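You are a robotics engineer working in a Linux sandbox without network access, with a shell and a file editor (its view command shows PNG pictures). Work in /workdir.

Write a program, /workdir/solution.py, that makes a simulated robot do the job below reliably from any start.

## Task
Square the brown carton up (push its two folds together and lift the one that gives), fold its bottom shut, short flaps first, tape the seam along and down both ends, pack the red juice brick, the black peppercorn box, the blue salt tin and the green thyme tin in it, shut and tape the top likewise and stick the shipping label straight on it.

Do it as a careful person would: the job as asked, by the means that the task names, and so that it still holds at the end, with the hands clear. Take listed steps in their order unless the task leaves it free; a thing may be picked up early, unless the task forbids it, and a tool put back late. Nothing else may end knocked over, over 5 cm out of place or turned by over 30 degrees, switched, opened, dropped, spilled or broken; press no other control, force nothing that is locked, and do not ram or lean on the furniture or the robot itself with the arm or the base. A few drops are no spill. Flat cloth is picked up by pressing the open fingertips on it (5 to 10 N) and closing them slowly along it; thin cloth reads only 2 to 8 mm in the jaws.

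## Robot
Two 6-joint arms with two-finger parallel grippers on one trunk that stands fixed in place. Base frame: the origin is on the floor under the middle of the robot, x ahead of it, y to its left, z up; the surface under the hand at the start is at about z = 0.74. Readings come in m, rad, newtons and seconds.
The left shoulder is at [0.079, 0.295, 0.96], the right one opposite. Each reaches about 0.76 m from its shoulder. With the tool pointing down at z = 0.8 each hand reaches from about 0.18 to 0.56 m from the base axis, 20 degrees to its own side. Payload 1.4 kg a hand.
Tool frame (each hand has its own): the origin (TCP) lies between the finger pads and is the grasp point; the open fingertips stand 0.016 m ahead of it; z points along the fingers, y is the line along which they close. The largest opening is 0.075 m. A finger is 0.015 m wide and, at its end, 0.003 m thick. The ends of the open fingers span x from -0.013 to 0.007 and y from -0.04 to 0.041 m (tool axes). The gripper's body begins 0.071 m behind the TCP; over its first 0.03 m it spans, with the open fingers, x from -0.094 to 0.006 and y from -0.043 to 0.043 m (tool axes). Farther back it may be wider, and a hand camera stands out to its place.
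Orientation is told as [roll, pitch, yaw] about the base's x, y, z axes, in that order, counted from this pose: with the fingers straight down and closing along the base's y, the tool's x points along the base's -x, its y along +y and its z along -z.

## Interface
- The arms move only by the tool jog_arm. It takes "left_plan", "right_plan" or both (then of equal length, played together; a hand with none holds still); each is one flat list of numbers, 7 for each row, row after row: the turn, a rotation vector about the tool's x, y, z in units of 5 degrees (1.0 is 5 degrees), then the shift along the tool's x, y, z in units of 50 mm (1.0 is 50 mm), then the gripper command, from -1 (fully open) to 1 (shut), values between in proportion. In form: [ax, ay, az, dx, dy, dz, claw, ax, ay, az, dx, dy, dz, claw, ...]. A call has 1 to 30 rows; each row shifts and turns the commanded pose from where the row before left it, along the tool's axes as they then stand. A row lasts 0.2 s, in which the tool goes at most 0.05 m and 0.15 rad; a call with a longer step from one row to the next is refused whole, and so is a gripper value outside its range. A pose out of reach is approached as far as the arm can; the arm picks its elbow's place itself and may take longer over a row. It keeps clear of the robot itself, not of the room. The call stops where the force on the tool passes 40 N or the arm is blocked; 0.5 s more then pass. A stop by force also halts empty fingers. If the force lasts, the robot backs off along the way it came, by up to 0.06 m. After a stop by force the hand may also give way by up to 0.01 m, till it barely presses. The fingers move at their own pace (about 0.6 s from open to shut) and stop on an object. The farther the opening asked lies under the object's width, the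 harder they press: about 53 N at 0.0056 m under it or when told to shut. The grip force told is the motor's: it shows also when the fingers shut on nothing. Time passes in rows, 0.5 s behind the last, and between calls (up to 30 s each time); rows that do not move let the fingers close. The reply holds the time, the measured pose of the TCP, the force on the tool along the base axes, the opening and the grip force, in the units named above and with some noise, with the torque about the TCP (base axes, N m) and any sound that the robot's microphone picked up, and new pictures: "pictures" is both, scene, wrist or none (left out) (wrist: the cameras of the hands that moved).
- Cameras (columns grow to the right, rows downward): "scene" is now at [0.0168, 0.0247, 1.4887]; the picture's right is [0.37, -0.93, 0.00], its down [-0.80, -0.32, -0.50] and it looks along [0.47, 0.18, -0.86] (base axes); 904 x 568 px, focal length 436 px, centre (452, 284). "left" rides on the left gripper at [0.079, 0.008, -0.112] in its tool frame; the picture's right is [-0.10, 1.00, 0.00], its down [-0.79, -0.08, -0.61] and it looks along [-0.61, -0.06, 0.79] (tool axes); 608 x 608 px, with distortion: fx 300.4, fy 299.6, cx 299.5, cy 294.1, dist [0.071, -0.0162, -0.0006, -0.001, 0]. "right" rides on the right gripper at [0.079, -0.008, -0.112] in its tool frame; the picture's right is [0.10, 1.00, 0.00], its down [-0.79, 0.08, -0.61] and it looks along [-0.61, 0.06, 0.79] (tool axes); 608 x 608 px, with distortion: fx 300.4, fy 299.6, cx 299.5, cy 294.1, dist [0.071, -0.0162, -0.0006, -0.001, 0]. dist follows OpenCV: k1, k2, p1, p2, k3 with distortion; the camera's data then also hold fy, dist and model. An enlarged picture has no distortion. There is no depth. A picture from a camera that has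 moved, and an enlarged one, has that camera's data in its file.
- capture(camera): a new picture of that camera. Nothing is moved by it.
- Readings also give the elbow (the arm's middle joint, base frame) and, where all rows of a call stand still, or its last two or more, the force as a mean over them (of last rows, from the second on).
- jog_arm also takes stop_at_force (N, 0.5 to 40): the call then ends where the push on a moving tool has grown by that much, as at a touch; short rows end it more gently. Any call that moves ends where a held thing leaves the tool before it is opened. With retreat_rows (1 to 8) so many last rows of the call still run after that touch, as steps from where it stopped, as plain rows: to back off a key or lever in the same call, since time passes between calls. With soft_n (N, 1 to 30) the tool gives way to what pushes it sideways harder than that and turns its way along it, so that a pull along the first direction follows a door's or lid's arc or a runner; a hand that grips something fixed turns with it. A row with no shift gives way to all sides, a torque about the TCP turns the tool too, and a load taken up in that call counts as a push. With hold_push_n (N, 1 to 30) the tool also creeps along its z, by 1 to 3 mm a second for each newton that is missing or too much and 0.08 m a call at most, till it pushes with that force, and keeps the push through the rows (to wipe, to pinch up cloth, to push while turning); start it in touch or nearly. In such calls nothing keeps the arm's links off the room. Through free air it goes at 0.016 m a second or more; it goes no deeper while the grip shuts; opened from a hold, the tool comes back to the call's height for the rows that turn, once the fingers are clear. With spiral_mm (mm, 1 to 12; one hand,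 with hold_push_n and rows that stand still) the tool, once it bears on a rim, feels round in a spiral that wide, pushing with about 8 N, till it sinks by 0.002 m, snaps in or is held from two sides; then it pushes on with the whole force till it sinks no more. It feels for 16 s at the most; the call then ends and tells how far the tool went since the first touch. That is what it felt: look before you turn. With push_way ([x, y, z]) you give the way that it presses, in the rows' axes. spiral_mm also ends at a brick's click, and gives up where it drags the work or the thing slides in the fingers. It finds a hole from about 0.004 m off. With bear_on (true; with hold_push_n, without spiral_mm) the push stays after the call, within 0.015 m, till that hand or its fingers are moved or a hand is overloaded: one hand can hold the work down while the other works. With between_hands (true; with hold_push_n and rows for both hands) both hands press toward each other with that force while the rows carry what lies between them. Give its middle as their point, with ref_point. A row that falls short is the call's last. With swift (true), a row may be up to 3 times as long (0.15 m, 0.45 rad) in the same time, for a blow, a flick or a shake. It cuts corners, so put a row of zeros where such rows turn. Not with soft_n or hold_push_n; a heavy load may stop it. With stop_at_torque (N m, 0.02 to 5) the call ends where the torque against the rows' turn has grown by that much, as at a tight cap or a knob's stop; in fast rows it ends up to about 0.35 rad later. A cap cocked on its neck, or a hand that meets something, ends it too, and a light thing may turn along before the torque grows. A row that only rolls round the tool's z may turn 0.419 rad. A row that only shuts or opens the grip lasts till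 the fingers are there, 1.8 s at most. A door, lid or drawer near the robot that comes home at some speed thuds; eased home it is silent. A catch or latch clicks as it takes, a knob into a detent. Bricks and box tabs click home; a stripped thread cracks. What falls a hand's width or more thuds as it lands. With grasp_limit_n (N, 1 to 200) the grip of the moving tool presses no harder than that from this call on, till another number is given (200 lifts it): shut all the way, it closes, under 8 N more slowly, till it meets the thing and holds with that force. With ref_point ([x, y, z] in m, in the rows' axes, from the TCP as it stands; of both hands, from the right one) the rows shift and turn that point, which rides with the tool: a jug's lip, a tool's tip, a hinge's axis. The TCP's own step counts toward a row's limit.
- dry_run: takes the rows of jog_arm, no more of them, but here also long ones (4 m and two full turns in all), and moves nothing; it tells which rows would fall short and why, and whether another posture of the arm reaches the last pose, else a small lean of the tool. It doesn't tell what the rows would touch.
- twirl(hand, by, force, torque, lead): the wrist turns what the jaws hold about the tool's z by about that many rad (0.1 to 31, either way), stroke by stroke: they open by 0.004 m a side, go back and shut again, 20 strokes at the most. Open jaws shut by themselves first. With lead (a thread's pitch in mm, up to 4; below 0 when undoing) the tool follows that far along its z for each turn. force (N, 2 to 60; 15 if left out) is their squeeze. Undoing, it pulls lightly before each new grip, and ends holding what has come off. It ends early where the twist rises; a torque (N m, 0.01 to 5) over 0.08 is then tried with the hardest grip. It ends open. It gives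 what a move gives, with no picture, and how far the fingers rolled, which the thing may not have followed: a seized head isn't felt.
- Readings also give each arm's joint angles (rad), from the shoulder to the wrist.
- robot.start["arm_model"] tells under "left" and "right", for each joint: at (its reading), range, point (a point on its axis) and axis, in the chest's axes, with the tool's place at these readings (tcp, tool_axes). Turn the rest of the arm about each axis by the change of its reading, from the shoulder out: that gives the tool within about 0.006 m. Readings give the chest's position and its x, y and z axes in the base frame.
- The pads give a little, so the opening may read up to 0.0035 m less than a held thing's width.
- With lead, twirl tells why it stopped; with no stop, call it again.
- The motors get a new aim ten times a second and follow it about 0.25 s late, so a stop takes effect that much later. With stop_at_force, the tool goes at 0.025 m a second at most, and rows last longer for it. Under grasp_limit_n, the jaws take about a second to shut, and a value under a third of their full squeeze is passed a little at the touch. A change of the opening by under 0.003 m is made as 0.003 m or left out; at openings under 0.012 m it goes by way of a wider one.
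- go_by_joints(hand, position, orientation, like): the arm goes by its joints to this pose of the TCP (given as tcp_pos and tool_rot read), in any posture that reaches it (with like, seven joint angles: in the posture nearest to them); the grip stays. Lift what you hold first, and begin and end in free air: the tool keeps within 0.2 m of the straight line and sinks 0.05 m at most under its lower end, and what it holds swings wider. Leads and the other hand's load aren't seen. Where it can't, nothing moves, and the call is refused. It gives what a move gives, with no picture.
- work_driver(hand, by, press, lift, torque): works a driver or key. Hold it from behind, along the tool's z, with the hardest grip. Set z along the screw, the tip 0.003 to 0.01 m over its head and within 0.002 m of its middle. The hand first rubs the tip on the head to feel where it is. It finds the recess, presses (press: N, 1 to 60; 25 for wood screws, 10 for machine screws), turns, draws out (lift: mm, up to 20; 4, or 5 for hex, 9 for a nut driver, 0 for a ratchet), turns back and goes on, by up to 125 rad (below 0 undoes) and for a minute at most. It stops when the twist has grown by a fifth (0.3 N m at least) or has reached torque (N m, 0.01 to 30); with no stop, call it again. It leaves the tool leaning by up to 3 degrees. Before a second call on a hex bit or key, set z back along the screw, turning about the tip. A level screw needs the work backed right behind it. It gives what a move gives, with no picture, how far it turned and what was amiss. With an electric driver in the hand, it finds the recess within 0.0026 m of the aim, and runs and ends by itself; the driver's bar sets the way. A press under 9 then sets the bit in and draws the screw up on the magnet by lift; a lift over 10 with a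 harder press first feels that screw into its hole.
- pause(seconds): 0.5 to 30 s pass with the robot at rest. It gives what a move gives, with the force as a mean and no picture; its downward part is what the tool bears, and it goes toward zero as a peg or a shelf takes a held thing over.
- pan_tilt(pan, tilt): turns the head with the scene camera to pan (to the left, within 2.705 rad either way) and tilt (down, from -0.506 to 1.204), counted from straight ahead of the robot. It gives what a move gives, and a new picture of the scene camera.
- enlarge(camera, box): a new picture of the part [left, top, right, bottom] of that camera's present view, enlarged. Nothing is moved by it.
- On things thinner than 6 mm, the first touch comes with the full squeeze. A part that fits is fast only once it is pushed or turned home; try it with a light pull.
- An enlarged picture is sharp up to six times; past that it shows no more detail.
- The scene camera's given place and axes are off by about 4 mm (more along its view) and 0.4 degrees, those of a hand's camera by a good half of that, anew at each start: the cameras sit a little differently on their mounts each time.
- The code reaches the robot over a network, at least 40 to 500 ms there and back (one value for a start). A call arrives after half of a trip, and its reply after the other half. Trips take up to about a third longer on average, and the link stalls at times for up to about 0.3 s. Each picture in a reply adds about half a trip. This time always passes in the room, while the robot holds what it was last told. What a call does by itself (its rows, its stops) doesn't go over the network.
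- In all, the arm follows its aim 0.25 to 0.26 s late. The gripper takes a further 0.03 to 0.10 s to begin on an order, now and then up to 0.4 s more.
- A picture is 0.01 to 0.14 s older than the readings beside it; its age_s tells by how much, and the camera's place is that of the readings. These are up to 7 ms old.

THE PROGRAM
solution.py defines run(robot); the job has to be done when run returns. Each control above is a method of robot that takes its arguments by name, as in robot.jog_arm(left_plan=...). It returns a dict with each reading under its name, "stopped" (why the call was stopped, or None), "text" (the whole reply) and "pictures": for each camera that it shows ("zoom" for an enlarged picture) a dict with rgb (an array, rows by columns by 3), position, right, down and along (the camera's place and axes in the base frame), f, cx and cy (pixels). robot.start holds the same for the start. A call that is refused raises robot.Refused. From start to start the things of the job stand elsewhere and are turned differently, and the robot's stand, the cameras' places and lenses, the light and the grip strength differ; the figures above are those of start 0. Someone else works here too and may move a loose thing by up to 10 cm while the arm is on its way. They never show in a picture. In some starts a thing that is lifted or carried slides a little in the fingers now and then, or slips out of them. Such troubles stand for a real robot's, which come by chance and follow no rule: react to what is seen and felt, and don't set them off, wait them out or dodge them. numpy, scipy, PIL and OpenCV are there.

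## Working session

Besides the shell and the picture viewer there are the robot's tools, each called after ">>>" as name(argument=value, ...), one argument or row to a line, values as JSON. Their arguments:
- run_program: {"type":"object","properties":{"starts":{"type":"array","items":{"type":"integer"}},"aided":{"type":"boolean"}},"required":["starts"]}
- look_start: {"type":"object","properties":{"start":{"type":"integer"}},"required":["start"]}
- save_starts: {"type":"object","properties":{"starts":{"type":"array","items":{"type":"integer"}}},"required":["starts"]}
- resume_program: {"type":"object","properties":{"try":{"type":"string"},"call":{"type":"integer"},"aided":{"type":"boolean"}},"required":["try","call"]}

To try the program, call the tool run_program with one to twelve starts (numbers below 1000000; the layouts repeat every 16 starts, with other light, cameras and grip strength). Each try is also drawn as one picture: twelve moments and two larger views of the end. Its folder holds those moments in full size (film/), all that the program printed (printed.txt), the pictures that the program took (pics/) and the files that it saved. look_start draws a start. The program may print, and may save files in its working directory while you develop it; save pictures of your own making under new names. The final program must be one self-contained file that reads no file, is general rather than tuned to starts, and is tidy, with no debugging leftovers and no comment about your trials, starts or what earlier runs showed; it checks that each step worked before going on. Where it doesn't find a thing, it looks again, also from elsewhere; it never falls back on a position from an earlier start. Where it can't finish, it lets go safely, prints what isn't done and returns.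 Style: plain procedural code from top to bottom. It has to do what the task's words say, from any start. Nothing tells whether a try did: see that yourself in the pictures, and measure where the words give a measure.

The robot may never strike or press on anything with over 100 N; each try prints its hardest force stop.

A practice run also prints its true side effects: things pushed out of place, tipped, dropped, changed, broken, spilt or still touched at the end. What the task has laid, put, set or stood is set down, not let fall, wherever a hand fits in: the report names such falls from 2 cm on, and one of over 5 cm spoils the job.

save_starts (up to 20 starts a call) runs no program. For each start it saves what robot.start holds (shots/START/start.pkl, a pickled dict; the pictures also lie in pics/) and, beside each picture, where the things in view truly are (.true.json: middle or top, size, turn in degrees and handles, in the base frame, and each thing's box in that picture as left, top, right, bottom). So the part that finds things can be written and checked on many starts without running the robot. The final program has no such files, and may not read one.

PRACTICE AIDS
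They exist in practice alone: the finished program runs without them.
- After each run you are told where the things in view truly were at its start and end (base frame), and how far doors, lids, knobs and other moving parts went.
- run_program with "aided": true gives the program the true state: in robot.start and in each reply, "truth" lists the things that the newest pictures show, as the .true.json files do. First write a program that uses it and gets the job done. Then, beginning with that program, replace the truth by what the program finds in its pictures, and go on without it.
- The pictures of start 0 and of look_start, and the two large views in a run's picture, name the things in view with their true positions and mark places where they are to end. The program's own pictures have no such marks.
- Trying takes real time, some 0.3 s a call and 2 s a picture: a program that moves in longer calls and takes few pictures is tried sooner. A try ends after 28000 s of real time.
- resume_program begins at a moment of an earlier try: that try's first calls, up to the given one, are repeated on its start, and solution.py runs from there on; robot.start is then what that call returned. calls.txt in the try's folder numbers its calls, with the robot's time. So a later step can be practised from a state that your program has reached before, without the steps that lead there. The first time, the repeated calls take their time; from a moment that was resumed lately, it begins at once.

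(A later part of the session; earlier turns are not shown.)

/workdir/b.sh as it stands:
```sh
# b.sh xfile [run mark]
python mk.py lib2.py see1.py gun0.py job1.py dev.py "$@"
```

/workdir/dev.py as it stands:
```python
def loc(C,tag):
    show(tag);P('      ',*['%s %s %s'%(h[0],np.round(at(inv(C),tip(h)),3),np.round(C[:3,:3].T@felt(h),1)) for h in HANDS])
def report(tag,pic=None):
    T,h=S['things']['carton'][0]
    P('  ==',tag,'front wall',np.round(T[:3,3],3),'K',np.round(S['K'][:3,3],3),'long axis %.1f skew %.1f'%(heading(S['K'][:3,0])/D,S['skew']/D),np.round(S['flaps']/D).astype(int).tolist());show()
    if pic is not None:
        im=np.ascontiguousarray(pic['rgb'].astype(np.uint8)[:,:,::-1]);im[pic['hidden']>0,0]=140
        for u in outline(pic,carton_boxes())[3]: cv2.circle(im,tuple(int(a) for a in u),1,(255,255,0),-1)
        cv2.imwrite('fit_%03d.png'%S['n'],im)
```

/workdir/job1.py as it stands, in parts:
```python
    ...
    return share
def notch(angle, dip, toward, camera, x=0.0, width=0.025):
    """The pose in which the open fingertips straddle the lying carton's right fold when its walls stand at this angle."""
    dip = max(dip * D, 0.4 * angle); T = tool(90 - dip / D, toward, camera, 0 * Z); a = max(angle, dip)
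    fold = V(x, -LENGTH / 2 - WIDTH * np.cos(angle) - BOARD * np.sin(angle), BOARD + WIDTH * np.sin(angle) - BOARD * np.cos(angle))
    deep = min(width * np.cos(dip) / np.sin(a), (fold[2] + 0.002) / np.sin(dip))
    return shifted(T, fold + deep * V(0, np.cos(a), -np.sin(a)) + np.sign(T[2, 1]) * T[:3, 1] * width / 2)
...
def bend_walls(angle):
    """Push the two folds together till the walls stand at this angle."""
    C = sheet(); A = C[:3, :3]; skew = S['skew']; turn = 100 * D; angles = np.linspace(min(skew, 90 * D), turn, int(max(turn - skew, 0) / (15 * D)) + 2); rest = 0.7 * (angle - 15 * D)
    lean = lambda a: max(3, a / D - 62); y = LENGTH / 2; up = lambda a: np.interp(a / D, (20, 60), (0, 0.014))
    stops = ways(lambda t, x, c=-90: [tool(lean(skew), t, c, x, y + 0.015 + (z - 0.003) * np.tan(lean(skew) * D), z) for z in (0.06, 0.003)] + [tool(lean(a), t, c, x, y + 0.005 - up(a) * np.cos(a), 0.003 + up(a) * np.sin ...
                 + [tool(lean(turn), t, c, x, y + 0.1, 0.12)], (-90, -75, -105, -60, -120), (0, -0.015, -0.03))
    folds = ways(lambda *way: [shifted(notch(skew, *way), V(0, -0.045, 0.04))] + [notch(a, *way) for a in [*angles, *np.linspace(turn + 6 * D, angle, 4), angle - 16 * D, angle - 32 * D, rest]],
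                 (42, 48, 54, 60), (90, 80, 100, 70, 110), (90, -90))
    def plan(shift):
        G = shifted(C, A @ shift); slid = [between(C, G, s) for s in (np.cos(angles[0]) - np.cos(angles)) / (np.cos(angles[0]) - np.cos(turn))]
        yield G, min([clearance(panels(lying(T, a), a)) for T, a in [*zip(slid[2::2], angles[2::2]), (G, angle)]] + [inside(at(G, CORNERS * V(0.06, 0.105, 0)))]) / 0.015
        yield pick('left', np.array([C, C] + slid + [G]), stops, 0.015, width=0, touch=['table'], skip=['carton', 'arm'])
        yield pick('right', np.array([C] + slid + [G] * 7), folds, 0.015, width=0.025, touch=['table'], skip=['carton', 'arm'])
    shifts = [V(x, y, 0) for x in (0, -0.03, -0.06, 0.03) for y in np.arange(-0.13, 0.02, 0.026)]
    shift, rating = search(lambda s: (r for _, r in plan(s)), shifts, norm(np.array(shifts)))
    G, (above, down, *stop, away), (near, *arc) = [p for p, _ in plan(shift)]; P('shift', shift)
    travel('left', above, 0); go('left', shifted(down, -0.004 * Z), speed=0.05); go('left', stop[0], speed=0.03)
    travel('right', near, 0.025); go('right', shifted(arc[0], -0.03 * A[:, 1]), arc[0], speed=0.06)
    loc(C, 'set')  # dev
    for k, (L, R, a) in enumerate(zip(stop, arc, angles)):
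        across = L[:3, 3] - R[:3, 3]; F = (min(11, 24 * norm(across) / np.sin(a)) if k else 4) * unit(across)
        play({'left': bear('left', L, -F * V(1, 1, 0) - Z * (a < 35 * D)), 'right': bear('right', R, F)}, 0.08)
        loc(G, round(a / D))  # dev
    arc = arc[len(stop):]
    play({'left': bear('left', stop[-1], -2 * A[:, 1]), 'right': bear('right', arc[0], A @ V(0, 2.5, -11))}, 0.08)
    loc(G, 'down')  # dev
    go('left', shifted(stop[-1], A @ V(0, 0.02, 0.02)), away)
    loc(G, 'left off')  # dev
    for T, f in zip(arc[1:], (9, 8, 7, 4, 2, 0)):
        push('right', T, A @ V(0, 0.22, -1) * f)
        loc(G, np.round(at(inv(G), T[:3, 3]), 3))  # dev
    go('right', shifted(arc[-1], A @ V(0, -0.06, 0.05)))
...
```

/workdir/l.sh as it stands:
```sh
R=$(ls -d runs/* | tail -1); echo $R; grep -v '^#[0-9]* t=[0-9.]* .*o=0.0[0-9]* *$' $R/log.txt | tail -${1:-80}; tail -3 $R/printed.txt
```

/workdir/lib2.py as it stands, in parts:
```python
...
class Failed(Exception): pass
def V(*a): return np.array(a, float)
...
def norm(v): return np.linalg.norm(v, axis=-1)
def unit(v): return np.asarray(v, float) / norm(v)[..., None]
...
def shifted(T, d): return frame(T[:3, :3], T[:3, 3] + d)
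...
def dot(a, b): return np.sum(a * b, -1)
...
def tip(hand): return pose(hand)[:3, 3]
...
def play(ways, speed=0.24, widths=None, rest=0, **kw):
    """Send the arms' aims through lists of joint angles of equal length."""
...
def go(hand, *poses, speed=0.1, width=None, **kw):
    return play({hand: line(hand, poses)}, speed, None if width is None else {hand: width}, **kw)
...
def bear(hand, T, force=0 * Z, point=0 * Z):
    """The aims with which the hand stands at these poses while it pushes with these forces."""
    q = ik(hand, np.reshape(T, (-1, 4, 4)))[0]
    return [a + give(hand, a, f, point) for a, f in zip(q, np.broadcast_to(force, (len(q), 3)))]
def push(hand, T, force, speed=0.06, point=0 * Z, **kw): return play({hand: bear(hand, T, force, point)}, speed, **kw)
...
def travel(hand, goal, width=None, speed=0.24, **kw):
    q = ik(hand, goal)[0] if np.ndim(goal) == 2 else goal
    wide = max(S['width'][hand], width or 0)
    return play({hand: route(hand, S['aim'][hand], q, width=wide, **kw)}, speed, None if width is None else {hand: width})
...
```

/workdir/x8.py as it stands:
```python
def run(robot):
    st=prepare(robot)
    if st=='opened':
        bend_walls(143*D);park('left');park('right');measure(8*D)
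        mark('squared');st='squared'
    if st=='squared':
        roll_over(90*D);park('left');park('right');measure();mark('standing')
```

```bash
cd /workdir && cat runs/034_start6/log.txt | head -70; cat shots/6/pics/000_scene.true.json 2>/dev/null | head -c 5000
```

```text
  search 0.44 price 0.10
  chose left [-60, -0.03] 0.0066 {'label': ((0.007), 1)}
  chose right [54, 80, 90] 0.015 {}
shift [ 0.    -0.104  0.   ]
#107 t=166.9 l p=[0.5019 0.2469 0.8045] F=[ 0.4 -0.8 -1.7] o=0.0000
#108 t=169.2 l p=[0.5078 0.2374 0.7445] F=[ 0.1 -0.9 -2.6] o=0.0000
#109 t=170.3 l p=[0.5046 0.2266 0.7424] F=[-0.2 -0.3 -1.9] o=0.0000
#110 t=173.2 r p=[ 0.5198 -0.1645  0.8159] F=[ 0.1  1.5 -0.8] o=0.0252
#111 t=175.3 r p=[ 0.5219 -0.1163  0.7801] F=[ 0.5  1.6 -1.6] o=0.0252
   T set ([0.53, 0.119, 0.742], -92.0, 0) bbf:-41 lw:15
       l [-0.03   0.112  0.002] [-0.  -0.7 -1.8] r [ 0.001 -0.231  0.04 ] [ 0.4  1.7 -1.6]
#112 t=176.5 l p=[0.5044 0.2267 0.741 ] F=[-0.  -4.3 -2.4] o=0.0000 | r p=[ 0.5216 -0.1136  0.7803] F=[ 0.1  5.  -1.6] o=0.0252
   T 16 ([0.53, 0.119, 0.742], -92.0, 0) bbf:-41 lw:15
       l [-0.03   0.215  0.001] [ 0.2 -4.3 -2.4] r [ 0.001 -0.124  0.04 ] [-0.1  5.  -1.6]
#113 t=178.0 l p=[0.5037 0.2187 0.7413] F=[  0.4 -10.9  -2.6] o=0.0000 | r p=[ 0.5236 -0.106   0.8077] F=[-1.4  8.9 -1.2] o=0.0259
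   T 31 ([0.531, 0.113, 0.742], -91.0, 0) bbf:-41 lw:26
       l [-0.03   0.207  0.001] [  0.9 -10.9  -2.6] r [ 0.003 -0.116  0.068] [-1.8  8.8 -1.2]
#114 t=179.1 l p=[0.5027 0.2062 0.7412] F=[  0.5 -10.8  -2.6] o=0.0000 | r p=[ 0.5248 -0.0948  0.8426] F=[-1.2  9.  -3.3] o=0.0259
   T 45 ([0.53, 0.1, 0.742], -91.0, 0) bbf:-41 lw:43
       l [-0.031  0.195  0.001] [  0.9 -10.8  -2.6] r [ 0.003 -0.105  0.103] [-1.5  8.9 -3.3]
#115 t=180.3 l p=[0.5012 0.1888 0.7402] F=[ 0.5 -9.1 -2.3] o=0.0000 | r p=[ 0.5237 -0.0839  0.8666] F=[-1.   6.7 -3.9] o=0.0266
   T 60 ([0.529, 0.081, 0.742], -91.0, 0) bbf:-41 lw:58
       l [-0.032  0.177  0.   ] [ 0.8 -9.  -2.3] r [ 0.002 -0.094  0.127] [-1.2  6.6 -3.9]
#116 t=181.7 l p=[0.5026 0.1772 0.7398] F=[ 0.9 -9.4 -3.3] o=0.0000 | r p=[ 0.5229 -0.0748  0.8783] F=[-1.1  4.7 -3.2] o=0.0274
   T 75 ([0.529, 0.069, 0.742], -92.0, 0) bbf:-41 lw:68
       l [-0.03   0.166 -0.   ] [ 1.3 -9.3 -3.3] r [ 0.001 -0.085  0.138] [-1.3  4.6 -3.2]
#117 t=183.6 l p=[0.504  0.164  0.7396] F=[  1.8 -11.3  -5. ] o=0.0000 | r p=[ 0.5219 -0.0597  0.8872] F=[-1.2  3.1 -3.4] o=0.0259
   T 89 ([0.529, 0.055, 0.742], -92.0, 0) bbf:-41 lw:82
       l [-0.028  0.153 -0.   ] [  2.2 -11.2  -5. ] r [-0.001 -0.07   0.147] [-1.3  3.1 -3.4]
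#118 t=185.0 l p=[0.5079 0.1595 0.7396] F=[  7.7 -20.5 -10.3] o=0.0000 | r p=[ 0.5219 -0.0488  0.8934] F=[-0.3  4.  -6.1] o=0.0159 stopped in row 3 (left hand): the force on the tool passed its limit at 40 N (the readings are from after the stop); the commanded pose is now the measured one
!! stopped in row 3 (left hand): the force on the tool passed its limit at 40 N (the readings are from after the stop); the commanded pose is now the measured one
   ft [-1.6, 0.6, -0.1] [12.3, 1.0, 2.2]
{"time_s": 0.0, "things": [{"name": "brown carton", "centre": [0.505, 0.1, 0.742], "size": [0.21, 0.106, 0.004], "yaw": -90.0, "tilt": 0, "foot_top_z": [0.74, 0.743]}, {"name": "red juice brick", "centre": [0.398, 0.269, 0.758], "size": [0.085, 0.048, 0.036], "yaw": 2.0, "tilt": 0, "foot_top_z": [0.74, 0.776], "box": [359, 299, 396, 346]}, {"name": "brown carton inside", "top": [0.458, 0.1, 0.818], "size": [0.198, 0.138], "yaw": -90.0}, {"name": "black peppercorn box", "centre": [0.41, 0.37, 0.755], "size": [0.068, 0.044, 0.03], "yaw": 0.0, "tilt": 0, "foot_top_z": [0.74, 0.77], "box": [317, 292, 349, 327]}, {"name": "blue salt tin", "centre": [0.594, 0.443, 0.76], "size": [0.052, 0.052, 0.04], "yaw": -133.0, "tilt": 0, "foot_top_z": [0.74, 0.78], "box": [329, 223, 350, 244]}, {"name": "green thyme tin", "centre": [0.488, 0.39, 0.759], "size": [0.046, 0.046, 0.038], "yaw": -179.0, "tilt": 0, "foot_top_z": [0.74, 0.778], "box": [343, 281, 352, 289]}, {"name": "shipping label", "centre": [0.65, 0.3, 0.815], "size": [0.076, 0.114, 0.0], "yaw": -90.0, "tilt": 0, "foot_top_z": [0.814, 0.816], "box": [376, 194, 423, 235]}, {"name": "brown carton back bottom flap", "centre": [0.414, -0.05, 0.751], "handles": [[0.384, -0.084, 0.751]], "moves": "turns", "axis": [0.0, -1.0, 0.0], "pivot": [0.452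, -0.05, 0.751], "now": 0.0, "shut_open": [90.0, 0.0], "box": [479, 332, 588, 382]}, {"name": "brown carton front bottom flap", "centre": [0.414, 0.1, 0.742], "handles": [[0.384, 0.134, 0.742]], "moves": "turns", "axis": [0.0, 1.0, 0.0], "pivot": [0.452, 0.1, 0.742], "now": 0.0, "shut_open": [90.0, 0.0], "box": [407, 331, 507, 366]}, {"name": "brown carton left bottom flap", "centre": [0.418, 0.13, 0.748], "handles": [[0.388, 0.106, 0.749]], "moves": "turns", "axis": [0.0, -1.0, 0.03], "pivot": [0.456, 0.13, 0.748], "now": 0.0, "shut_open": [90.0, 0.0], "box": [407, 309, 483, 355]}, {"name": "brown carton right bottom flap", "centre": [0.418, -0.08, 0.744], "handles": [[0.388, -0.056, 0.744]], "moves": "turns", "axis": [0.0, 1.0, -0.03], "pivot": [0.456, -0.08, 0.744], "now": -0.0, "shut_open": [90.0, 0.0]}, {"name": "brown carton back wall", "centre": [0.505, -0.05, 0.751], "moves": "turns", "axis": [-1.0, 0.0, 0.0], "pivot": [0.505, -0.155, 0.749], "now": 178.0, "shut_open": [90.0, 0.0], "box": [535, 292, 593, 347]}, {"name": "brown carton left wall", "centre": [0.505, 0.13, 0.748], "moves": "turns", "axis": [-1.0, 0.0, 0.0], "pivot": [0.505, 0.055, 0.749], "now": 2.0, "shut_open": [90.0, 0.0], "box": [416, 272, 462, 315]}, {"name": "brown carton back top flap", "centre": [0.596, -0.05, 0.751], "handles": [[0.626, -0.05, 0.751]], "moves": "turns", "axis": [0.0, 1.0, 0.0], "pivot": [0.558, -0.05, 0.751], "now": 0.0, "shut_open": [90.0, 0.0], "box": [535, 270, 585, 301]}, {"name": "brown carton left top flap", "centre": [0.592, 0.13, 0.748], "handles": [[0.622, 0.13, 0.748]], "moves": "turns", "axis": [0.0, 1.0, -0.03], "pivot": [0.554, 0.13, 0.748], "now": 0.0, "shut_open": [90.0, 0.0], "box": [431, 248, 484, 278]}, {"name": "brown carton front top flap", "centre": [0.596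, 0.1, 0.742], "handles": [[0.626, 0.1, 0.742]], "moves": "turns", "axis": [0.0, -1.0, 0.0], "pivot": [0.558, 0.1, 0.742], "now": 0.0, "shut_open": [90.0, 0.0]}]}
```

View /workdir/start0/pics/000_scene.png

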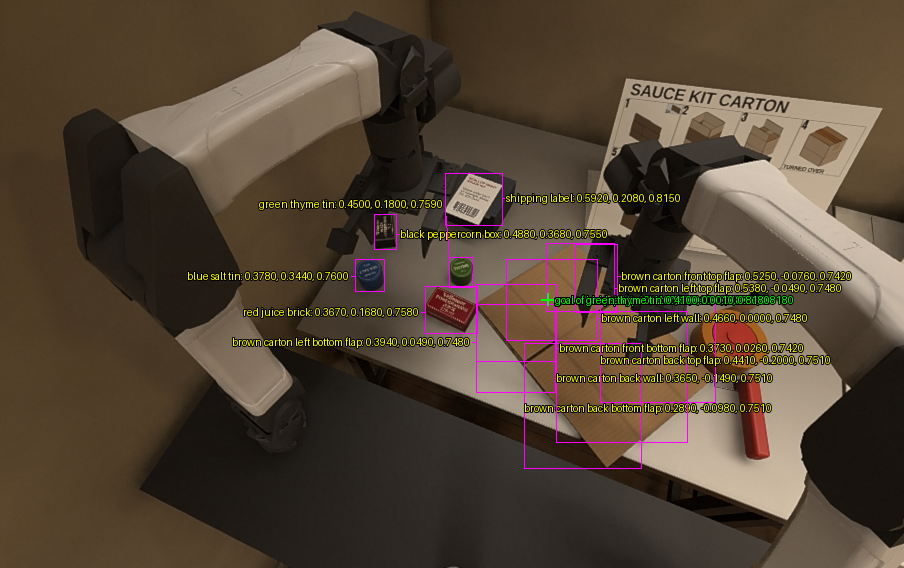

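```bash
cd /workdir && python - <<'E'
s=open('job1.py').read()
s=s.replace("up = lambda a: np.interp(a / D, (20, 60), (0, 0.014))","up = lambda a: np.interp(a / D, (46, 70), (0, 0.012))")
s=s.replace("travel('left', above, 0); go('left', shifted(down, -0.004 * Z), speed=0.05); go('left', stop[0], speed=0.03)",
 "travel('left', above, 0); go('left', shifted(down, 0.006 * Z)); push('left', shifted(down, -0.003 * Z), -4 * Z); push('left', shifted(stop[0], -0.003 * Z), -3 * Z - 2 * A[:, 1], 0.03)")
s=s.replace("-F * V(1, 1, 0) - Z * (a < 35 * D))","-F * V(1, 1, 0) - 4 * Z * (a < 46 * D))")
open('job1.py','w').write(s)
E
sh b.sh x8.py 033 opened
```

```text
runs/033_start6 call 106
```

>>> resume_program(
  try="033_start6",
  call=106,
  aided=true,
)

```text
start 6: the program ran to its end; ended at 249 s after 46 calls; force stops 0; side effects: none; picture: runs/036_start6/film.png
truly, at the start (base frame, m): brown carton middle [0.505, 0.1, 0.742], turned -90.0 degrees; red juice brick middle [0.398, 0.269, 0.758], turned 2.0 degrees; brown carton inside top [0.458, 0.1, 0.818], turned -90.0 degrees; black peppercorn box middle [0.41, 0.37, 0.755], turned 0.0 degrees; blue salt tin middle [0.594, 0.443, 0.76], turned -133.0 degrees; green thyme tin middle [0.488, 0.39, 0.759], turned -179.0 degrees; shipping label middle [0.65, 0.3, 0.815], turned -90.0 degrees; brown carton back bottom flap middle [0.414, -0.05, 0.751], turned to 0.0 degrees (shut 90.0, open 0.0); brown carton front bottom flap middle [0.414, 0.1, 0.742], turned to 0.0 degrees (shut 90.0, open 0.0); brown carton left bottom flap middle [0.418, 0.13, 0.748], turned to 0.0 degrees (shut 90.0, open 0.0); brown carton right bottom flap middle [0.418, -0.08, 0.744], turned to -0.0 degrees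 (shut 90.0, open 0.0); brown carton back wall middle [0.505, -0.05, 0.751], turned to 178.0 degrees (shut 90.0, open 0.0); brown carton left wall middle [0.505, 0.13, 0.748], turned to 2.0 degrees (shut 90.0, open 0.0); brown carton back top flap middle [0.596, -0.05, 0.751], turned to 0.0 degrees (shut 90.0, open 0.0); brown carton left top flap middle [0.592, 0.13, 0.748], turned to 0.0 degrees (shut 90.0, open 0.0); brown carton front top flap middle [0.596, 0.1, 0.742], turned to 0.0 degrees (shut 90.0, open 0.0)
truly, at the end (base frame, m): brown carton middle [0.472, 0.092, 0.742], turned -90.0 degrees; red juice brick middle [0.398, 0.269, 0.758], turned 2.0 degrees; brown carton inside top [0.425, 0.093, 0.818], turned -90.0 degrees; black peppercorn box middle [0.41, 0.37, 0.755], turned 0.0 degrees; blue salt tin middle [0.594, 0.443, 0.76], turned -133.0 degrees; green thyme tin middle [0.488, 0.39, 0.759], turned -179.0 degrees; shipping label middle [0.65, 0.3, 0.815], turned -90.0 degrees; purple shallot pot middle [0.4, -0.47, 0.76], turned 90.0 degrees; blue thyme pot middle [0.475, -0.47, 0.76], turned 90.0 degrees; green chives pot middle [0.4, -0.545, 0.76], turned 90.0 degrees
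truly, parts that move: brown carton back bottom flap turns from 90 (shut) to 0 (open) degrees: 0 at the start, -41.4 to 0 on the way, -40.3 at the end; brown carton front bottom flap turns from 90 (shut) to 0 (open) degrees: 0 at the start, 0 to 1.1 on the way, 1.1 at the end; brown carton left bottom flap turns from 90 (shut) to 0 (open) degrees: 0 at the start, -0.6 to 0 on the way, -0.6 at the end; brown carton right bottom flap turns from 90 (shut) to 0 (open) degrees: -0 at the start, -0.8 to 0.9 on the way, 0.9 at the end; brown carton back wall turns from 90 (shut) to 0 (open) degrees: 178 at the start, 145.8 to 178 on the way, 173.1 at the end; brown carton left wall turns from 90 (shut) to 0 (open) degrees: 2 at the start, 2 to 34.2 on the way, 6.9 at the end; brown carton back top flap turns from 90 (shut) to 0 (open) degrees: 0 at the start, -0.2 to 0 on the way, -0.2 at the end; brown carton left top flap turns from 90 (shut) to 0 (open) degrees: 0 at the start, 0 to 0.5 on the way, 0.5 at the end
```

```bash
cd /workdir && sh l.sh 110 | cut -c1-220
```

```text
runs/036_start6
  search 0.62 price 0.14
  chose left [-105, -0.03] 0.0093 {'reach': ((0.09), 9, [-0.0, 0.9, 1.0, 1.4, -0.6, 0.3])}
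  chose right [48, 90, 90] 0.015 {}
shift [-0.06 -0.13  0.  ]
   T set ([0.529, 0.111, 0.742], -92.0, 0) bbf:-41 lw:16 rw:16
       l [-0.032  0.105 -0.002] [ 0.1 -1.3 -2.2] r [ 0.003 -0.233  0.04 ] [-0.2  2.5 -2.2]
   T 16 ([0.529, 0.111, 0.742], -92.0, 0) bbf:-41 lw:16 rw:16
       l [ 0.028  0.235 -0.002] [ 0.3 -3.1 -2.2] r [ 0.063 -0.101  0.04 ] [-0.6  6.  -2.4]
   T 30 ([0.528, 0.11, 0.742], -93.0, 0) bbf:-41 lw:29 rw:29
       l [ 0.028  0.231 -0.002] [  0.8 -10.1  -2.3] r [ 0.056 -0.086  0.073] [-1.2  8.4 -3.2]
   T 44 ([0.523, 0.098, 0.754], -95.0, 6) bbf:-41 lw:32 rw:32
       l [ 0.027  0.22  -0.002] [  0.1 -11.2  -2.1] r [ 0.042 -0.073  0.111] [-0.8  6.5 -5.6]
   T 58 ([0.514, 0.086, 0.76], -95.0, 10) bbf:-41 lw:32 rw:32
       l [ 0.018  0.207 -0.001] [ -0.3 -10.4   3.2] r [ 0.034 -0.08   0.128] [ 0.   6.3 -5.1]
   T 72 ([0.504, 0.075, 0.763], -94.0, 12) bbf:-41 lw:33 rw:33
       l [ 0.007  0.194 -0.   ] [ -0.4 -11.4   4.1] r [ 0.025 -0.086  0.14 ] [ 0.3  6.8 -5. ]
   T 86 ([0.495, 0.067, 0.766], -95.0, 13) bbf:-41 lw:34 rw:34
       l [-0.     0.184 -0.   ] [ -1.1 -14.    2. ] r [ 0.014 -0.09   0.148] [ 0.3  8.4 -6.2]
   T 100 ([0.493, 0.066, 0.767], -96.0, 13) bbf:-41 lw:34 rw:34
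       l [-0.002  0.182  0.   ] [ -1.7 -19.7  -2.3] r [ 0.007 -0.09   0.148] [-0.5  9.  -7.4]
   T down ([0.493, 0.066, 0.765], -96.0, 12) bbf:-41 lw:34 rw:34
       l [-0.002  0.183  0.   ] [ -2.6 -17.6  -2.3] r [ 0.008 -0.094  0.14 ] [  0.4  11.1 -16.7]
   T left off ([0.471, 0.129, 0.832], -92.0, 9) bbf:-41
       l [-0.032  0.247  0.079] [ 2.  -7.   9.4] r [-0.002 -0.079  0.123] [  0.4   3.9 -10.1]
   T [ 0.    -0.037  0.129] ([0.475, 0.142, 0.829], -93.0, 8) bbf:-41
       l [-0.028  0.259  0.077] [ 1.2 -8.5  8.8] r [-0.    -0.065  0.119] [  0.8   8.  -12.4]
   T [ 0.    -0.013  0.112] ([0.48, 0.161, 0.823], -92.0, 8) bbf:-41
       l [-0.025  0.277  0.073] [  1.  -12.1   9.3] r [ 0.004 -0.046  0.112] [  0.5   9.  -14.9]
   T [0.    0.005 0.09 ] ([0.484, 0.178, 0.818], -91.0, 7) bbf:-41
       l [-0.024  0.293  0.069] [  1.3 -15.4   9.7] r [ 0.011 -0.029  0.103] [  0.5   9.7 -17.6]
   T [ 0.    -0.02   0.118] ([0.478, 0.167, 0.82], -92.0, 7) bbf:-41
       l [-0.027  0.282  0.072] [  1.6 -13.6   9.3] r [ 0.005 -0.043  0.107] [ 0.7  5.6 -5.9]
   T [ 0.    -0.052  0.136] ([0.475, 0.141, 0.83], -91.0, 8) bbf:-41
       l [-0.03   0.256  0.079] [ 1.7 -8.2  8.6] r [ 0.004 -0.07   0.124] [ 0.   3.9 -1.7]
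   T [ 0.    -0.1    0.145] ([0.469, 0.109, 0.842], -91.0, 9) bbf:-41
       l [-0.035  0.226  0.091] [ 2.1 -1.5  7.1] r [ 0.004 -0.103  0.139] [-0.4 -0.5  1.1]
#128 t=203.3 r p=[ 0.4579 -0.1696  0.9234] F=[-0.5 -3.6  3.7] o=0.0255 heard: thud stopped in row 5 (right hand): the held thing left the tool; the commanded pose is now the measured one
!! stopped in row 5 (right hand): the held thing left the tool; the commanded pose is now the measured one
   ft [-0.5, -0.7, 0.1] [0.3, 0.8, -0.4]
  == measured 0.26 front wall [ 0.47  -0.021  0.742] K [ 0.47  -0.023  0.818] long axis 92.4 skew 88.7 [[9, -1, -35, 2], [2, -1, -1, -1]]
   T  ([0.472, 0.092, 0.742], -90.0, 0) 
MARK squared 133
  search 0.27 price 0.02
  chose left [28, 120, -1] 0.0055 {'reach': ((0.14), 10, [0.1, 0.9, 1.5, 1.4, -1.0, -1.5]), 'table': ((0.013), 1), 'red juice brick': ((0.006), 0)}
  chose right [35, 120, 1] 0.0053 {'reach': ((0.05), 10, [0.0, 0.9, 1.3, 1.5, 1.0, -1.5]), 'red tape gun': ((0.012), 1)}
goal [ 0.42    0.     -0.0349]
   T [0] ([0.472, 0.092, 0.742], -90.0, 0) lw:7 rw:7
       l [0.468 0.13  0.823] [-0.1 -0.5  1.2] r [ 0.48  -0.178  0.822] [ 1.   1.3 -0.1]
   T [1] ([0.472, 0.092, 0.742], -90.0, 0) bbf:-40 lw:7 rw:7
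       l [0.463 0.086 0.823] [ 0.1 -0.5 -0.8] r [ 0.474 -0.131  0.824] [ 1.1  0.9 -0.6]
   T [1] ([0.472, 0.092, 0.742], -90.0, 0) bbf:-40 lw:7 rw:7
       l [0.457 0.076 0.824] [-0.8 -0.1 -0.3] r [ 0.463 -0.113  0.827] [ 0.4  1.1 -0.1]
   T [2] ([0.472, 0.092, 0.742], -90.0, 0) bbf:-40 lw:7 rw:7
       l [0.457 0.076 0.844] [-1.2  0.2 -1. ] r [ 0.462 -0.114  0.848] [-0.4  0.1  0.3]
   T [3] ([0.472, 0.092, 0.742], -90.0, 0) bbf:-40 lw:7 rw:7
       l [0.447 0.077 0.872] [-1.7  2.2 -0. ] r [ 0.45  -0.11   0.874] [-0.7 -0.2  0.2]
   T [4] ([0.472, 0.092, 0.742], -90.0, 0) bbf:-40 lw:7 rw:7
       l [0.439 0.082 0.893] [-1.5  2.2  0.3] r [ 0.445 -0.107  0.899] [-0.7 -0.8  1. ]
   T [5] ([0.472, 0.092, 0.742], -90.0, 0) bbf:-40 lw:7 rw:7
       l [0.434 0.086 0.908] [-1.4  2.7  0.8] r [ 0.44  -0.103  0.921] [-0.4  1.1 -0.4]
   T [6] ([0.472, 0.092, 0.742], -90.0, 0) bbf:-40 lw:7 rw:7
       l [0.428 0.089 0.922] [-1.6  2.2  0.8] r [ 0.433 -0.1    0.928] [-0.3  1.2 -0.6]
   T [7] ([0.472, 0.092, 0.742], -90.0, 0) bbf:-40 lw:7 rw:7
       l [0.421 0.094 0.916] [0.  1.  0.6] r [ 0.426 -0.097  0.921] [-0.6  0.8 -0.1]
   T [8] ([0.472, 0.092, 0.742], -90.0, 0) bbf:-40 lw:7 rw:7
       l [0.414 0.098 0.899] [-1.3  1.7  1.4] r [ 0.42  -0.093  0.905] [-0.2  1.  -0.4]
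   T [9] ([0.472, 0.092, 0.742], -90.0, 0) bbf:-40 lw:7 rw:7
       l [0.415 0.098 0.877] [-0.3  0.9  0.6] r [ 0.423 -0.093  0.885] [-0.4  2.4 -1.7]
   T [9] ([0.472, 0.092, 0.742], -90.0, 0) bbf:-40 lw:7 rw:7
       l [0.419 0.107 0.873] [-1.2  2.   0.3] r [ 0.423 -0.104  0.877] [-0.4  0.3 -1.2]
   T [10] ([0.472, 0.092, 0.742], -90.0, 0) bbf:-40 lw:7 rw:7
       l [0.42  0.149 0.872] [-1.   1.5  0.2] r [ 0.421 -0.149  0.873] [-0.2  0.1 -0.9]
  == measured 0.19 front wall [0.343 0.005 0.869] K [0.42  0.005 0.869] long axis 91.9 skew 87.6 [[9, -13, -35, -5], [4, -1, -1, -5]]
   T  ([0.472, 0.092, 0.742], -90.0, 0) 
MARK standing 152
```

```bash
cd /workdir && python - <<'E'
s=open('job1.py').read()
a=s.index("    for k, (L, R, a) in enumerate(zip(stop, arc, angles)):");b=s.index("    arc = arc[len(stop):]")
s=s[:a]+'''    more = 0
    for k, (L, R, a) in enumerate(zip(stop, arc, angles)):
        across = L[:3, 3] - R[:3, 3]
        while True:
            F = (min(15, 32 * norm(across) / np.sin(a)) + more if k else 5) * unit(across)
            play({'left': bear('left', L, -F * V(1, 1, 0) - 4 * Z * (a < 46 * D)), 'right': bear('right', R, F)}, 0.08)
            short = dot(tip('left') - tip('right') - across, unit(across))
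            loc(G, (round(a / D), round(short, 4), more))  # dev
            if k == 0: start = short
            if short - start < 0.003 + 0.008 * np.sin(a): break
            more += 3
            if more > 9: raise Failed('the walls do not give')
'''+s[b:]
s=s.replace("int(max(turn - skew, 0) / (15 * D)) + 2)","int(max(turn - skew, 0) / (13 * D)) + 2)")
open('job1.py','w').write(s)
E
sh b.sh x8.py 033 opened
```

```text
runs/033_start6 call 106
```

>>> resume_program(
  try="033_start6",
  call=106,
  aided=true,
)

```text
start 6: the program crashed; ended at 188 s after 15 calls; force stops 0; side effects: kit carton right is still touched; kit carton back is still touched; kit carton left is still touched; picture: runs/037_start6/film.png
truly, at the start (base frame, m): brown carton middle [0.505, 0.1, 0.742], turned -90.0 degrees; red juice brick middle [0.398, 0.269, 0.758], turned 2.0 degrees; brown carton inside top [0.458, 0.1, 0.818], turned -90.0 degrees; black peppercorn box middle [0.41, 0.37, 0.755], turned 0.0 degrees; blue salt tin middle [0.594, 0.443, 0.76], turned -133.0 degrees; green thyme tin middle [0.488, 0.39, 0.759], turned -179.0 degrees; shipping label middle [0.65, 0.3, 0.815], turned -90.0 degrees; brown carton back bottom flap middle [0.414, -0.05, 0.751], turned to 0.0 degrees (shut 90.0, open 0.0); brown carton front bottom flap middle [0.414, 0.1, 0.742], turned to 0.0 degrees (shut 90.0, open 0.0); brown carton left bottom flap middle [0.418, 0.13, 0.748], turned to 0.0 degrees (shut 90.0, open 0.0); brown carton right bottom flap middle [0.418, -0.08, 0.744], turned to -0.0 degrees (shut 90.0, open 0.0); brown carton back wall middle [0.505, -0.05, 0.751], turned to 178.0 degrees (shut 90.0, open 0.0); brown carton left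 wall middle [0.505, 0.13, 0.748], turned to 2.0 degrees (shut 90.0, open 0.0); brown carton back top flap middle [0.596, -0.05, 0.751], turned to 0.0 degrees (shut 90.0, open 0.0); brown carton left top flap middle [0.592, 0.13, 0.748], turned to 0.0 degrees (shut 90.0, open 0.0); brown carton front top flap middle [0.596, 0.1, 0.742], turned to 0.0 degrees (shut 90.0, open 0.0)
truly, at the end (base frame, m): brown carton middle [0.498, 0.049, 0.746], turned -96.0 degrees; red juice brick middle [0.398, 0.269, 0.758], turned 2.0 degrees; brown carton inside top [0.451, 0.057, 0.822], turned -96.0 degrees; black peppercorn box middle [0.41, 0.37, 0.755], turned 0.0 degrees; blue salt tin middle [0.594, 0.443, 0.76], turned -133.0 degrees; green thyme tin middle [0.488, 0.39, 0.759], turned -179.0 degrees; shipping label middle [0.65, 0.3, 0.815], turned -90.0 degrees; brown carton right wall middle [0.483, -0.089, 0.818], turned to 62.5 degrees (shut 90.0, open 0.0); brown carton left wall middle [0.506, 0.123, 0.813], turned to 62.5 degrees (shut 90.0, open 0.0); brown carton left bottom flap middle [0.419, 0.132, 0.813], turned to 0.0 degrees (shut 90.0, open 0.0); brown carton back wall middle [0.491, -0.015, 0.885], turned to 117.5 degrees (shut 90.0, open 0.0); brown carton right bottom flap middle [0.396, -0.08, 0.818], turned to -0.7 degrees (shut 90.0, open 0.0); brown carton right top flap middle [0.569, -0.099, 0.818], turned to 0.2 degrees (shut 90.0, open 0.0); brown carton front bottom flap middle [0.407, 0.059, 0.746], turned to 0.4 degrees (shut 90.0, open 0.0); brown carton back bottom flap middle [0.409, -0.005, 0.91], turned to -41.3 degrees (shut 90.0, open 0.0); brown carton back top flap middle [0.581, -0.025, 0.885], turned to 0.0 degrees (shut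 90.0, open 0.0)
truly, parts that move: brown carton back bottom flap turns from 90 (shut) to 0 (open) degrees: 0 at the start, -41.4 to 0 on the way, -41.3 at the end; brown carton front bottom flap turns from 90 (shut) to 0 (open) degrees: 0 at the start, 0 to 0.4 on the way, 0.4 at the end; brown carton left bottom flap turns from 90 (shut) to 0 (open) degrees: 0 at the start, 0 to 0 on the way, 0 at the end; brown carton right bottom flap turns from 90 (shut) to 0 (open) degrees: -0 at the start, -0.8 to -0 on the way, -0.7 at the end; brown carton back wall turns from 90 (shut) to 0 (open) degrees: 178 at the start, 117.5 to 178 on the way, 117.5 at the end; brown carton left wall turns from 90 (shut) to 0 (open) degrees: 2 at the start, 2 to 62.5 on the way, 62.5 at the end; brown carton back top flap turns from 90 (shut) to 0 (open) degrees: 0 at the start, 0 to 0 on the way, 0 at the end; brown carton left top flap turns from 90 (shut) to 0 (open) degrees: 0 at the start, 0 to 0 on the way, 0 at the end
Traceback (most recent call last):
  File "solution.py", line 601, in run
    bend_walls(143*D);park('left');park('right');measure(8*D)
    ~~~~~~~~~~^^^^^^^
  File "solution.py", line 554, in bend_walls
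    if more > 9: raise Failed('the walls do not give')
                 ^^^^^^^^^^^^^^^^^^^^^^^^^^^^^^^^^^^^^
<run_path>.Failed: the walls do not give
```

```bash
cd /workdir && sh l.sh 110 | cut -c1-200
```

```text
runs/037_start6
  search 0.62 price 0.14
  chose left [-105, -0.03] 0.0093 {'reach': ((0.09), 10, [-0.0, 0.9, 1.0, 1.4, -0.6, 0.3])}
  chose right [48, 90, 90] 0.015 {}
shift [-0.06 -0.13  0.  ]
   T set ([0.53, 0.12, 0.742], -92.0, 0) bbf:-41 lw:15 rw:15
       l [-0.031  0.114 -0.003] [ 0.  -2.5 -2.2] r [ 0.003 -0.227  0.039] [-0.4  1.3 -1. ]
   T (16, np.float64(0.0011), 0) ([0.53, 0.12, 0.742], -92.0, 0) bbf:-41 lw:15 rw:15
       l [ 0.029  0.243 -0.003] [ 0.4 -5.2 -2.2] r [ 0.061 -0.093  0.04 ] [-0.9  5.1 -1. ]
   T (28, np.float64(-0.0128), 0) ([0.529, 0.116, 0.742], -93.0, 0) bbf:-41 lw:32 rw:32
       l [ 0.028  0.236 -0.002] [  1.6 -14.6  -2.5] r [ 0.055 -0.072  0.079] [-1.9  9.5 -4.4]
   T (40, np.float64(-0.0101), 0) ([0.526, 0.109, 0.742], -94.0, 0) bbf:-41 lw:43 rw:43
       l [ 0.028  0.229 -0.002] [  1.  -15.5  -2.4] r [ 0.046 -0.064  0.1  ] [-1.9  7.2 -4. ]
   T (52, np.float64(0.0003), 0) ([0.518, 0.091, 0.744], -96.0, 1) bbf:-41 lw:48 rw:48
       l [ 0.024  0.213 -0.002] [  0.  -14.    2.3] r [ 0.035 -0.072  0.114] [-0.7  6.8 -3.9]
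   T (64, np.float64(0.0189), 0) ([0.51, 0.075, 0.748], -96.0, 4) bbf:-41 lw:48 rw:48
       l [ 0.017  0.197 -0.001] [ -0.6 -12.4   4.2] r [ 0.028 -0.083  0.127] [-0.2  7.8 -4.2]
   T (64, np.float64(0.0109), 3) ([0.508, 0.068, 0.746], -96.0, 2) bbf:-41 lw:53 rw:53
       l [ 0.015  0.19  -0.001] [ -0.  -14.1   4.1] r [ 0.027 -0.082  0.127] [-0.6 10.2 -5.3]
   T (76, np.float64(0.0247), 3) ([0.5, 0.055, 0.748], -96.0, 3) bbf:-41 lw:57 rw:57
       l [ 0.008  0.176 -0.   ] [ -0.7 -14.2   4.3] r [ 0.018 -0.086  0.138] [-0.5 10.6 -6.2]
   T (76, np.float64(0.021), 6) ([0.5, 0.054, 0.747], -96.0, 3) bbf:-41 lw:59 rw:59
       l [ 0.008  0.175 -0.001] [ -0.1 -16.6   4.2] r [ 0.018 -0.083  0.138] [-0.9 12.5 -7. ]
   T (76, np.float64(0.0143), 9) ([0.498, 0.049, 0.746], -96.0, 2) bbf:-41 lw:62 rw:62
       l [ 0.006  0.169 -0.   ] [  0.3 -17.7   4.5] r [ 0.017 -0.082  0.138] [-1.2 14.9 -8.1]
    if more > 9: raise Failed('the walls do not give')
                 ^^^^^^^^^^^^^^^^^^^^^^^^^^^^^^^^^^^^^
<run_path>.Failed: the walls do not give
```

```bash
cd /workdir && python - <<'E'
s=open('job1.py').read()
s=s.replace("def notch(angle, dip, toward, camera, x=0.0, width=0.025):","def notch(angle, dip, toward, camera, x=0.0, width=0.032):")
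s=s.replace("dip = max(dip * D, 0.4 * angle); T","dip = np.clip(angle + 22 * D, dip * D, 68 * D); T")
s=s.replace("width=0.025, touch","width=0.032, touch").replace("travel('right', near, 0.025)","travel('right', near, 0.032)")
s=s.replace("F = (min(15, 32 * norm(across)","F = (min(14, 30 * norm(across)")
open('job1.py','w').write(s)
E
sh b.sh x8.py 033 opened
```

```text
runs/033_start6 call 106
```

>>> resume_program(
  try="033_start6",
  call=106,
  aided=true,
)

```text
start 6: the program crashed; ended at 188 s after 15 calls; force stops 0; side effects: kit carton right is still touched; kit carton back is still touched; kit carton left is still touched; picture: runs/038_start6/film.png
truly, at the start (base frame, m): brown carton middle [0.505, 0.1, 0.742], turned -90.0 degrees; red juice brick middle [0.398, 0.269, 0.758], turned 2.0 degrees; brown carton inside top [0.458, 0.1, 0.818], turned -90.0 degrees; black peppercorn box middle [0.41, 0.37, 0.755], turned 0.0 degrees; blue salt tin middle [0.594, 0.443, 0.76], turned -133.0 degrees; green thyme tin middle [0.488, 0.39, 0.759], turned -179.0 degrees; shipping label middle [0.65, 0.3, 0.815], turned -90.0 degrees; brown carton back bottom flap middle [0.414, -0.05, 0.751], turned to 0.0 degrees (shut 90.0, open 0.0); brown carton front bottom flap middle [0.414, 0.1, 0.742], turned to 0.0 degrees (shut 90.0, open 0.0); brown carton left bottom flap middle [0.418, 0.13, 0.748], turned to 0.0 degrees (shut 90.0, open 0.0); brown carton right bottom flap middle [0.418, -0.08, 0.744], turned to -0.0 degrees (shut 90.0, open 0.0); brown carton back wall middle [0.505, -0.05, 0.751], turned to 178.0 degrees (shut 90.0, open 0.0); brown carton left wall middle [0.505, 0.13, 0.748], turned to 2.0 degrees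 (shut 90.0, open 0.0); brown carton back top flap middle [0.596, -0.05, 0.751], turned to 0.0 degrees (shut 90.0, open 0.0); brown carton left top flap middle [0.592, 0.13, 0.748], turned to 0.0 degrees (shut 90.0, open 0.0); brown carton front top flap middle [0.596, 0.1, 0.742], turned to 0.0 degrees (shut 90.0, open 0.0)
truly, at the end (base frame, m): brown carton middle [0.502, 0.053, 0.757], turned -96.0 degrees; red juice brick middle [0.398, 0.269, 0.758], turned 2.0 degrees; brown carton inside top [0.456, 0.069, 0.833], turned -96.0 degrees; black peppercorn box middle [0.41, 0.37, 0.755], turned 0.0 degrees; blue salt tin middle [0.594, 0.443, 0.76], turned -133.0 degrees; green thyme tin middle [0.488, 0.39, 0.759], turned -179.0 degrees; shipping label middle [0.65, 0.3, 0.815], turned -90.0 degrees; brown carton right wall middle [0.489, -0.082, 0.843], turned to 57.2 degrees (shut 90.0, open 0.0); brown carton left wall middle [0.509, 0.128, 0.813], turned to 57.3 degrees (shut 90.0, open 0.0); brown carton left bottom flap middle [0.422, 0.136, 0.813], turned to 0.0 degrees (shut 90.0, open 0.0); brown carton back wall middle [0.496, -0.007, 0.898], turned to 122.8 degrees (shut 90.0, open 0.0); brown carton right top flap middle [0.576, -0.09, 0.843], turned to 0.2 degrees (shut 90.0, open 0.0); brown carton right bottom flap middle [0.401, -0.074, 0.842], turned to -0.8 degrees (shut 90.0, open 0.0); brown carton front bottom flap middle [0.411, 0.062, 0.758], turned to 0.4 degrees (shut 90.0, open 0.0); brown carton back bottom flap middle [0.415, 0.004, 0.923], turned to -41.4 degrees (shut 90.0, open 0.0); brown carton back top flap middle [0.587, -0.016, 0.898], turned to 0.0 degrees (shut 90.0, open 0.0)
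truly, parts that move: brown carton back bottom flap turns from 90 (shut) to 0 (open) degrees: 0 at the start, -41.4 to 0 on the way, -41.4 at the end; brown carton front bottom flap turns from 90 (shut) to 0 (open) degrees: 0 at the start, 0 to 0.4 on the way, 0.4 at the end; brown carton left bottom flap turns from 90 (shut) to 0 (open) degrees: 0 at the start, 0 to 0 on the way, 0 at the end; brown carton right bottom flap turns from 90 (shut) to 0 (open) degrees: -0 at the start, -0.8 to -0 on the way, -0.8 at the end; brown carton back wall turns from 90 (shut) to 0 (open) degrees: 178 at the start, 122.8 to 178 on the way, 122.8 at the end; brown carton left wall turns from 90 (shut) to 0 (open) degrees: 2 at the start, 2 to 57.3 on the way, 57.3 at the end; brown carton back top flap turns from 90 (shut) to 0 (open) degrees: 0 at the start, 0 to 0 on the way, 0 at the end; brown carton left top flap turns from 90 (shut) to 0 (open) degrees: 0 at the start, 0 to 0 on the way, 0 at the end
Traceback (most recent call last):
  File "solution.py", line 601, in run
    bend_walls(143*D);park('left');park('right');measure(8*D)
    ~~~~~~~~~~^^^^^^^
  File "solution.py", line 554, in bend_walls
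    if more > 9: raise Failed('the walls do not give')
                 ^^^^^^^^^^^^^^^^^^^^^^^^^^^^^^^^^^^^^
<run_path>.Failed: the walls do not give
```

```bash
cd /workdir && sh l.sh 110 | cut -c1-200
```

```text
runs/038_start6
  search 0.62 price 0.14
  chose left [-105, -0.03] 0.0093 {'reach': ((0.09), 10, [-0.0, 0.9, 1.0, 1.4, -0.6, 0.3])}
  chose right [48, 90, 90] 0.015 {}
shift [-0.06 -0.13  0.  ]
   T set ([0.53, 0.113, 0.742], -92.0, 0) bbf:-41 lw:16 rw:16
       l [-0.031  0.107 -0.002] [ 0.  -1.4 -2.2] r [ 0.004 -0.224  0.038] [-0.7  1.9 -1.8]
   T (16, np.float64(0.0001), 0) ([0.53, 0.113, 0.742], -92.0, 0) bbf:-41 lw:16 rw:16
       l [ 0.029  0.235 -0.002] [ 0.4 -4.2 -2.3] r [ 0.064 -0.092  0.038] [-0.7  6.6 -2.2]
   T (28, np.float64(-0.0063), 0) ([0.529, 0.112, 0.742], -93.0, 0) bbf:-41 lw:26 rw:26
       l [ 0.029  0.232 -0.002] [  1.4 -12.9  -2.6] r [ 0.058 -0.08   0.064] [-2.  11.  -2.5]
   T (40, np.float64(-0.0252), 0) ([0.524, 0.102, 0.742], -94.0, 0) bbf:-41 lw:51 rw:51
       l [ 0.027  0.223 -0.002] [  0.8 -13.9  -2.5] r [ 0.051 -0.054  0.112] [-1.5  5.3 -6.3]
   T (52, np.float64(-0.0118), 0) ([0.518, 0.087, 0.75], -94.0, 4) bbf:-41 lw:52 rw:52
       l [ 0.022  0.208 -0.002] [ -0.  -12.3   2.5] r [ 0.044 -0.057  0.135] [-1.2  3.9 -8. ]
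   T (64, np.float64(0.0111), 0) ([0.512, 0.072, 0.756], -95.0, 8) bbf:-41 lw:51 rw:51
       l [0.017 0.193 0.   ] [ -0.3 -10.1   3.7] r [ 0.037 -0.067  0.149] [-0.7  4.9 -8.6]
   T (64, np.float64(0.0083), 3) ([0.512, 0.071, 0.756], -95.0, 8) bbf:-41 lw:51 rw:51
       l [0.017 0.191 0.001] [  0.  -12.4   3.5] r [ 0.036 -0.066  0.15 ] [-0.9  8.  -9.7]
   T (76, np.float64(0.0231), 3) ([0.502, 0.055, 0.758], -95.0, 9) bbf:-41 lw:56 rw:56
       l [0.008 0.175 0.001] [ -0.7 -13.1   4. ] r [ 0.027 -0.069  0.16 ] [ -0.7   8.3 -10.5]
   T (76, np.float64(0.0207), 6) ([0.502, 0.055, 0.758], -95.0, 9) bbf:-41 lw:56 rw:56
       l [0.008 0.173 0.001] [ -0.3 -15.5   3.9] r [ 0.027 -0.069  0.16 ] [ -1.   10.9 -11.6]
   T (76, np.float64(0.0182), 9) ([0.502, 0.053, 0.757], -96.0, 9) bbf:-41 lw:57 rw:57
       l [0.008 0.171 0.001] [  0.1 -17.4   4. ] r [ 0.027 -0.068  0.16 ] [ -1.2  13.7 -12.9]
    if more > 9: raise Failed('the walls do not give')
                 ^^^^^^^^^^^^^^^^^^^^^^^^^^^^^^^^^^^^^
<run_path>.Failed: the walls do not give
```

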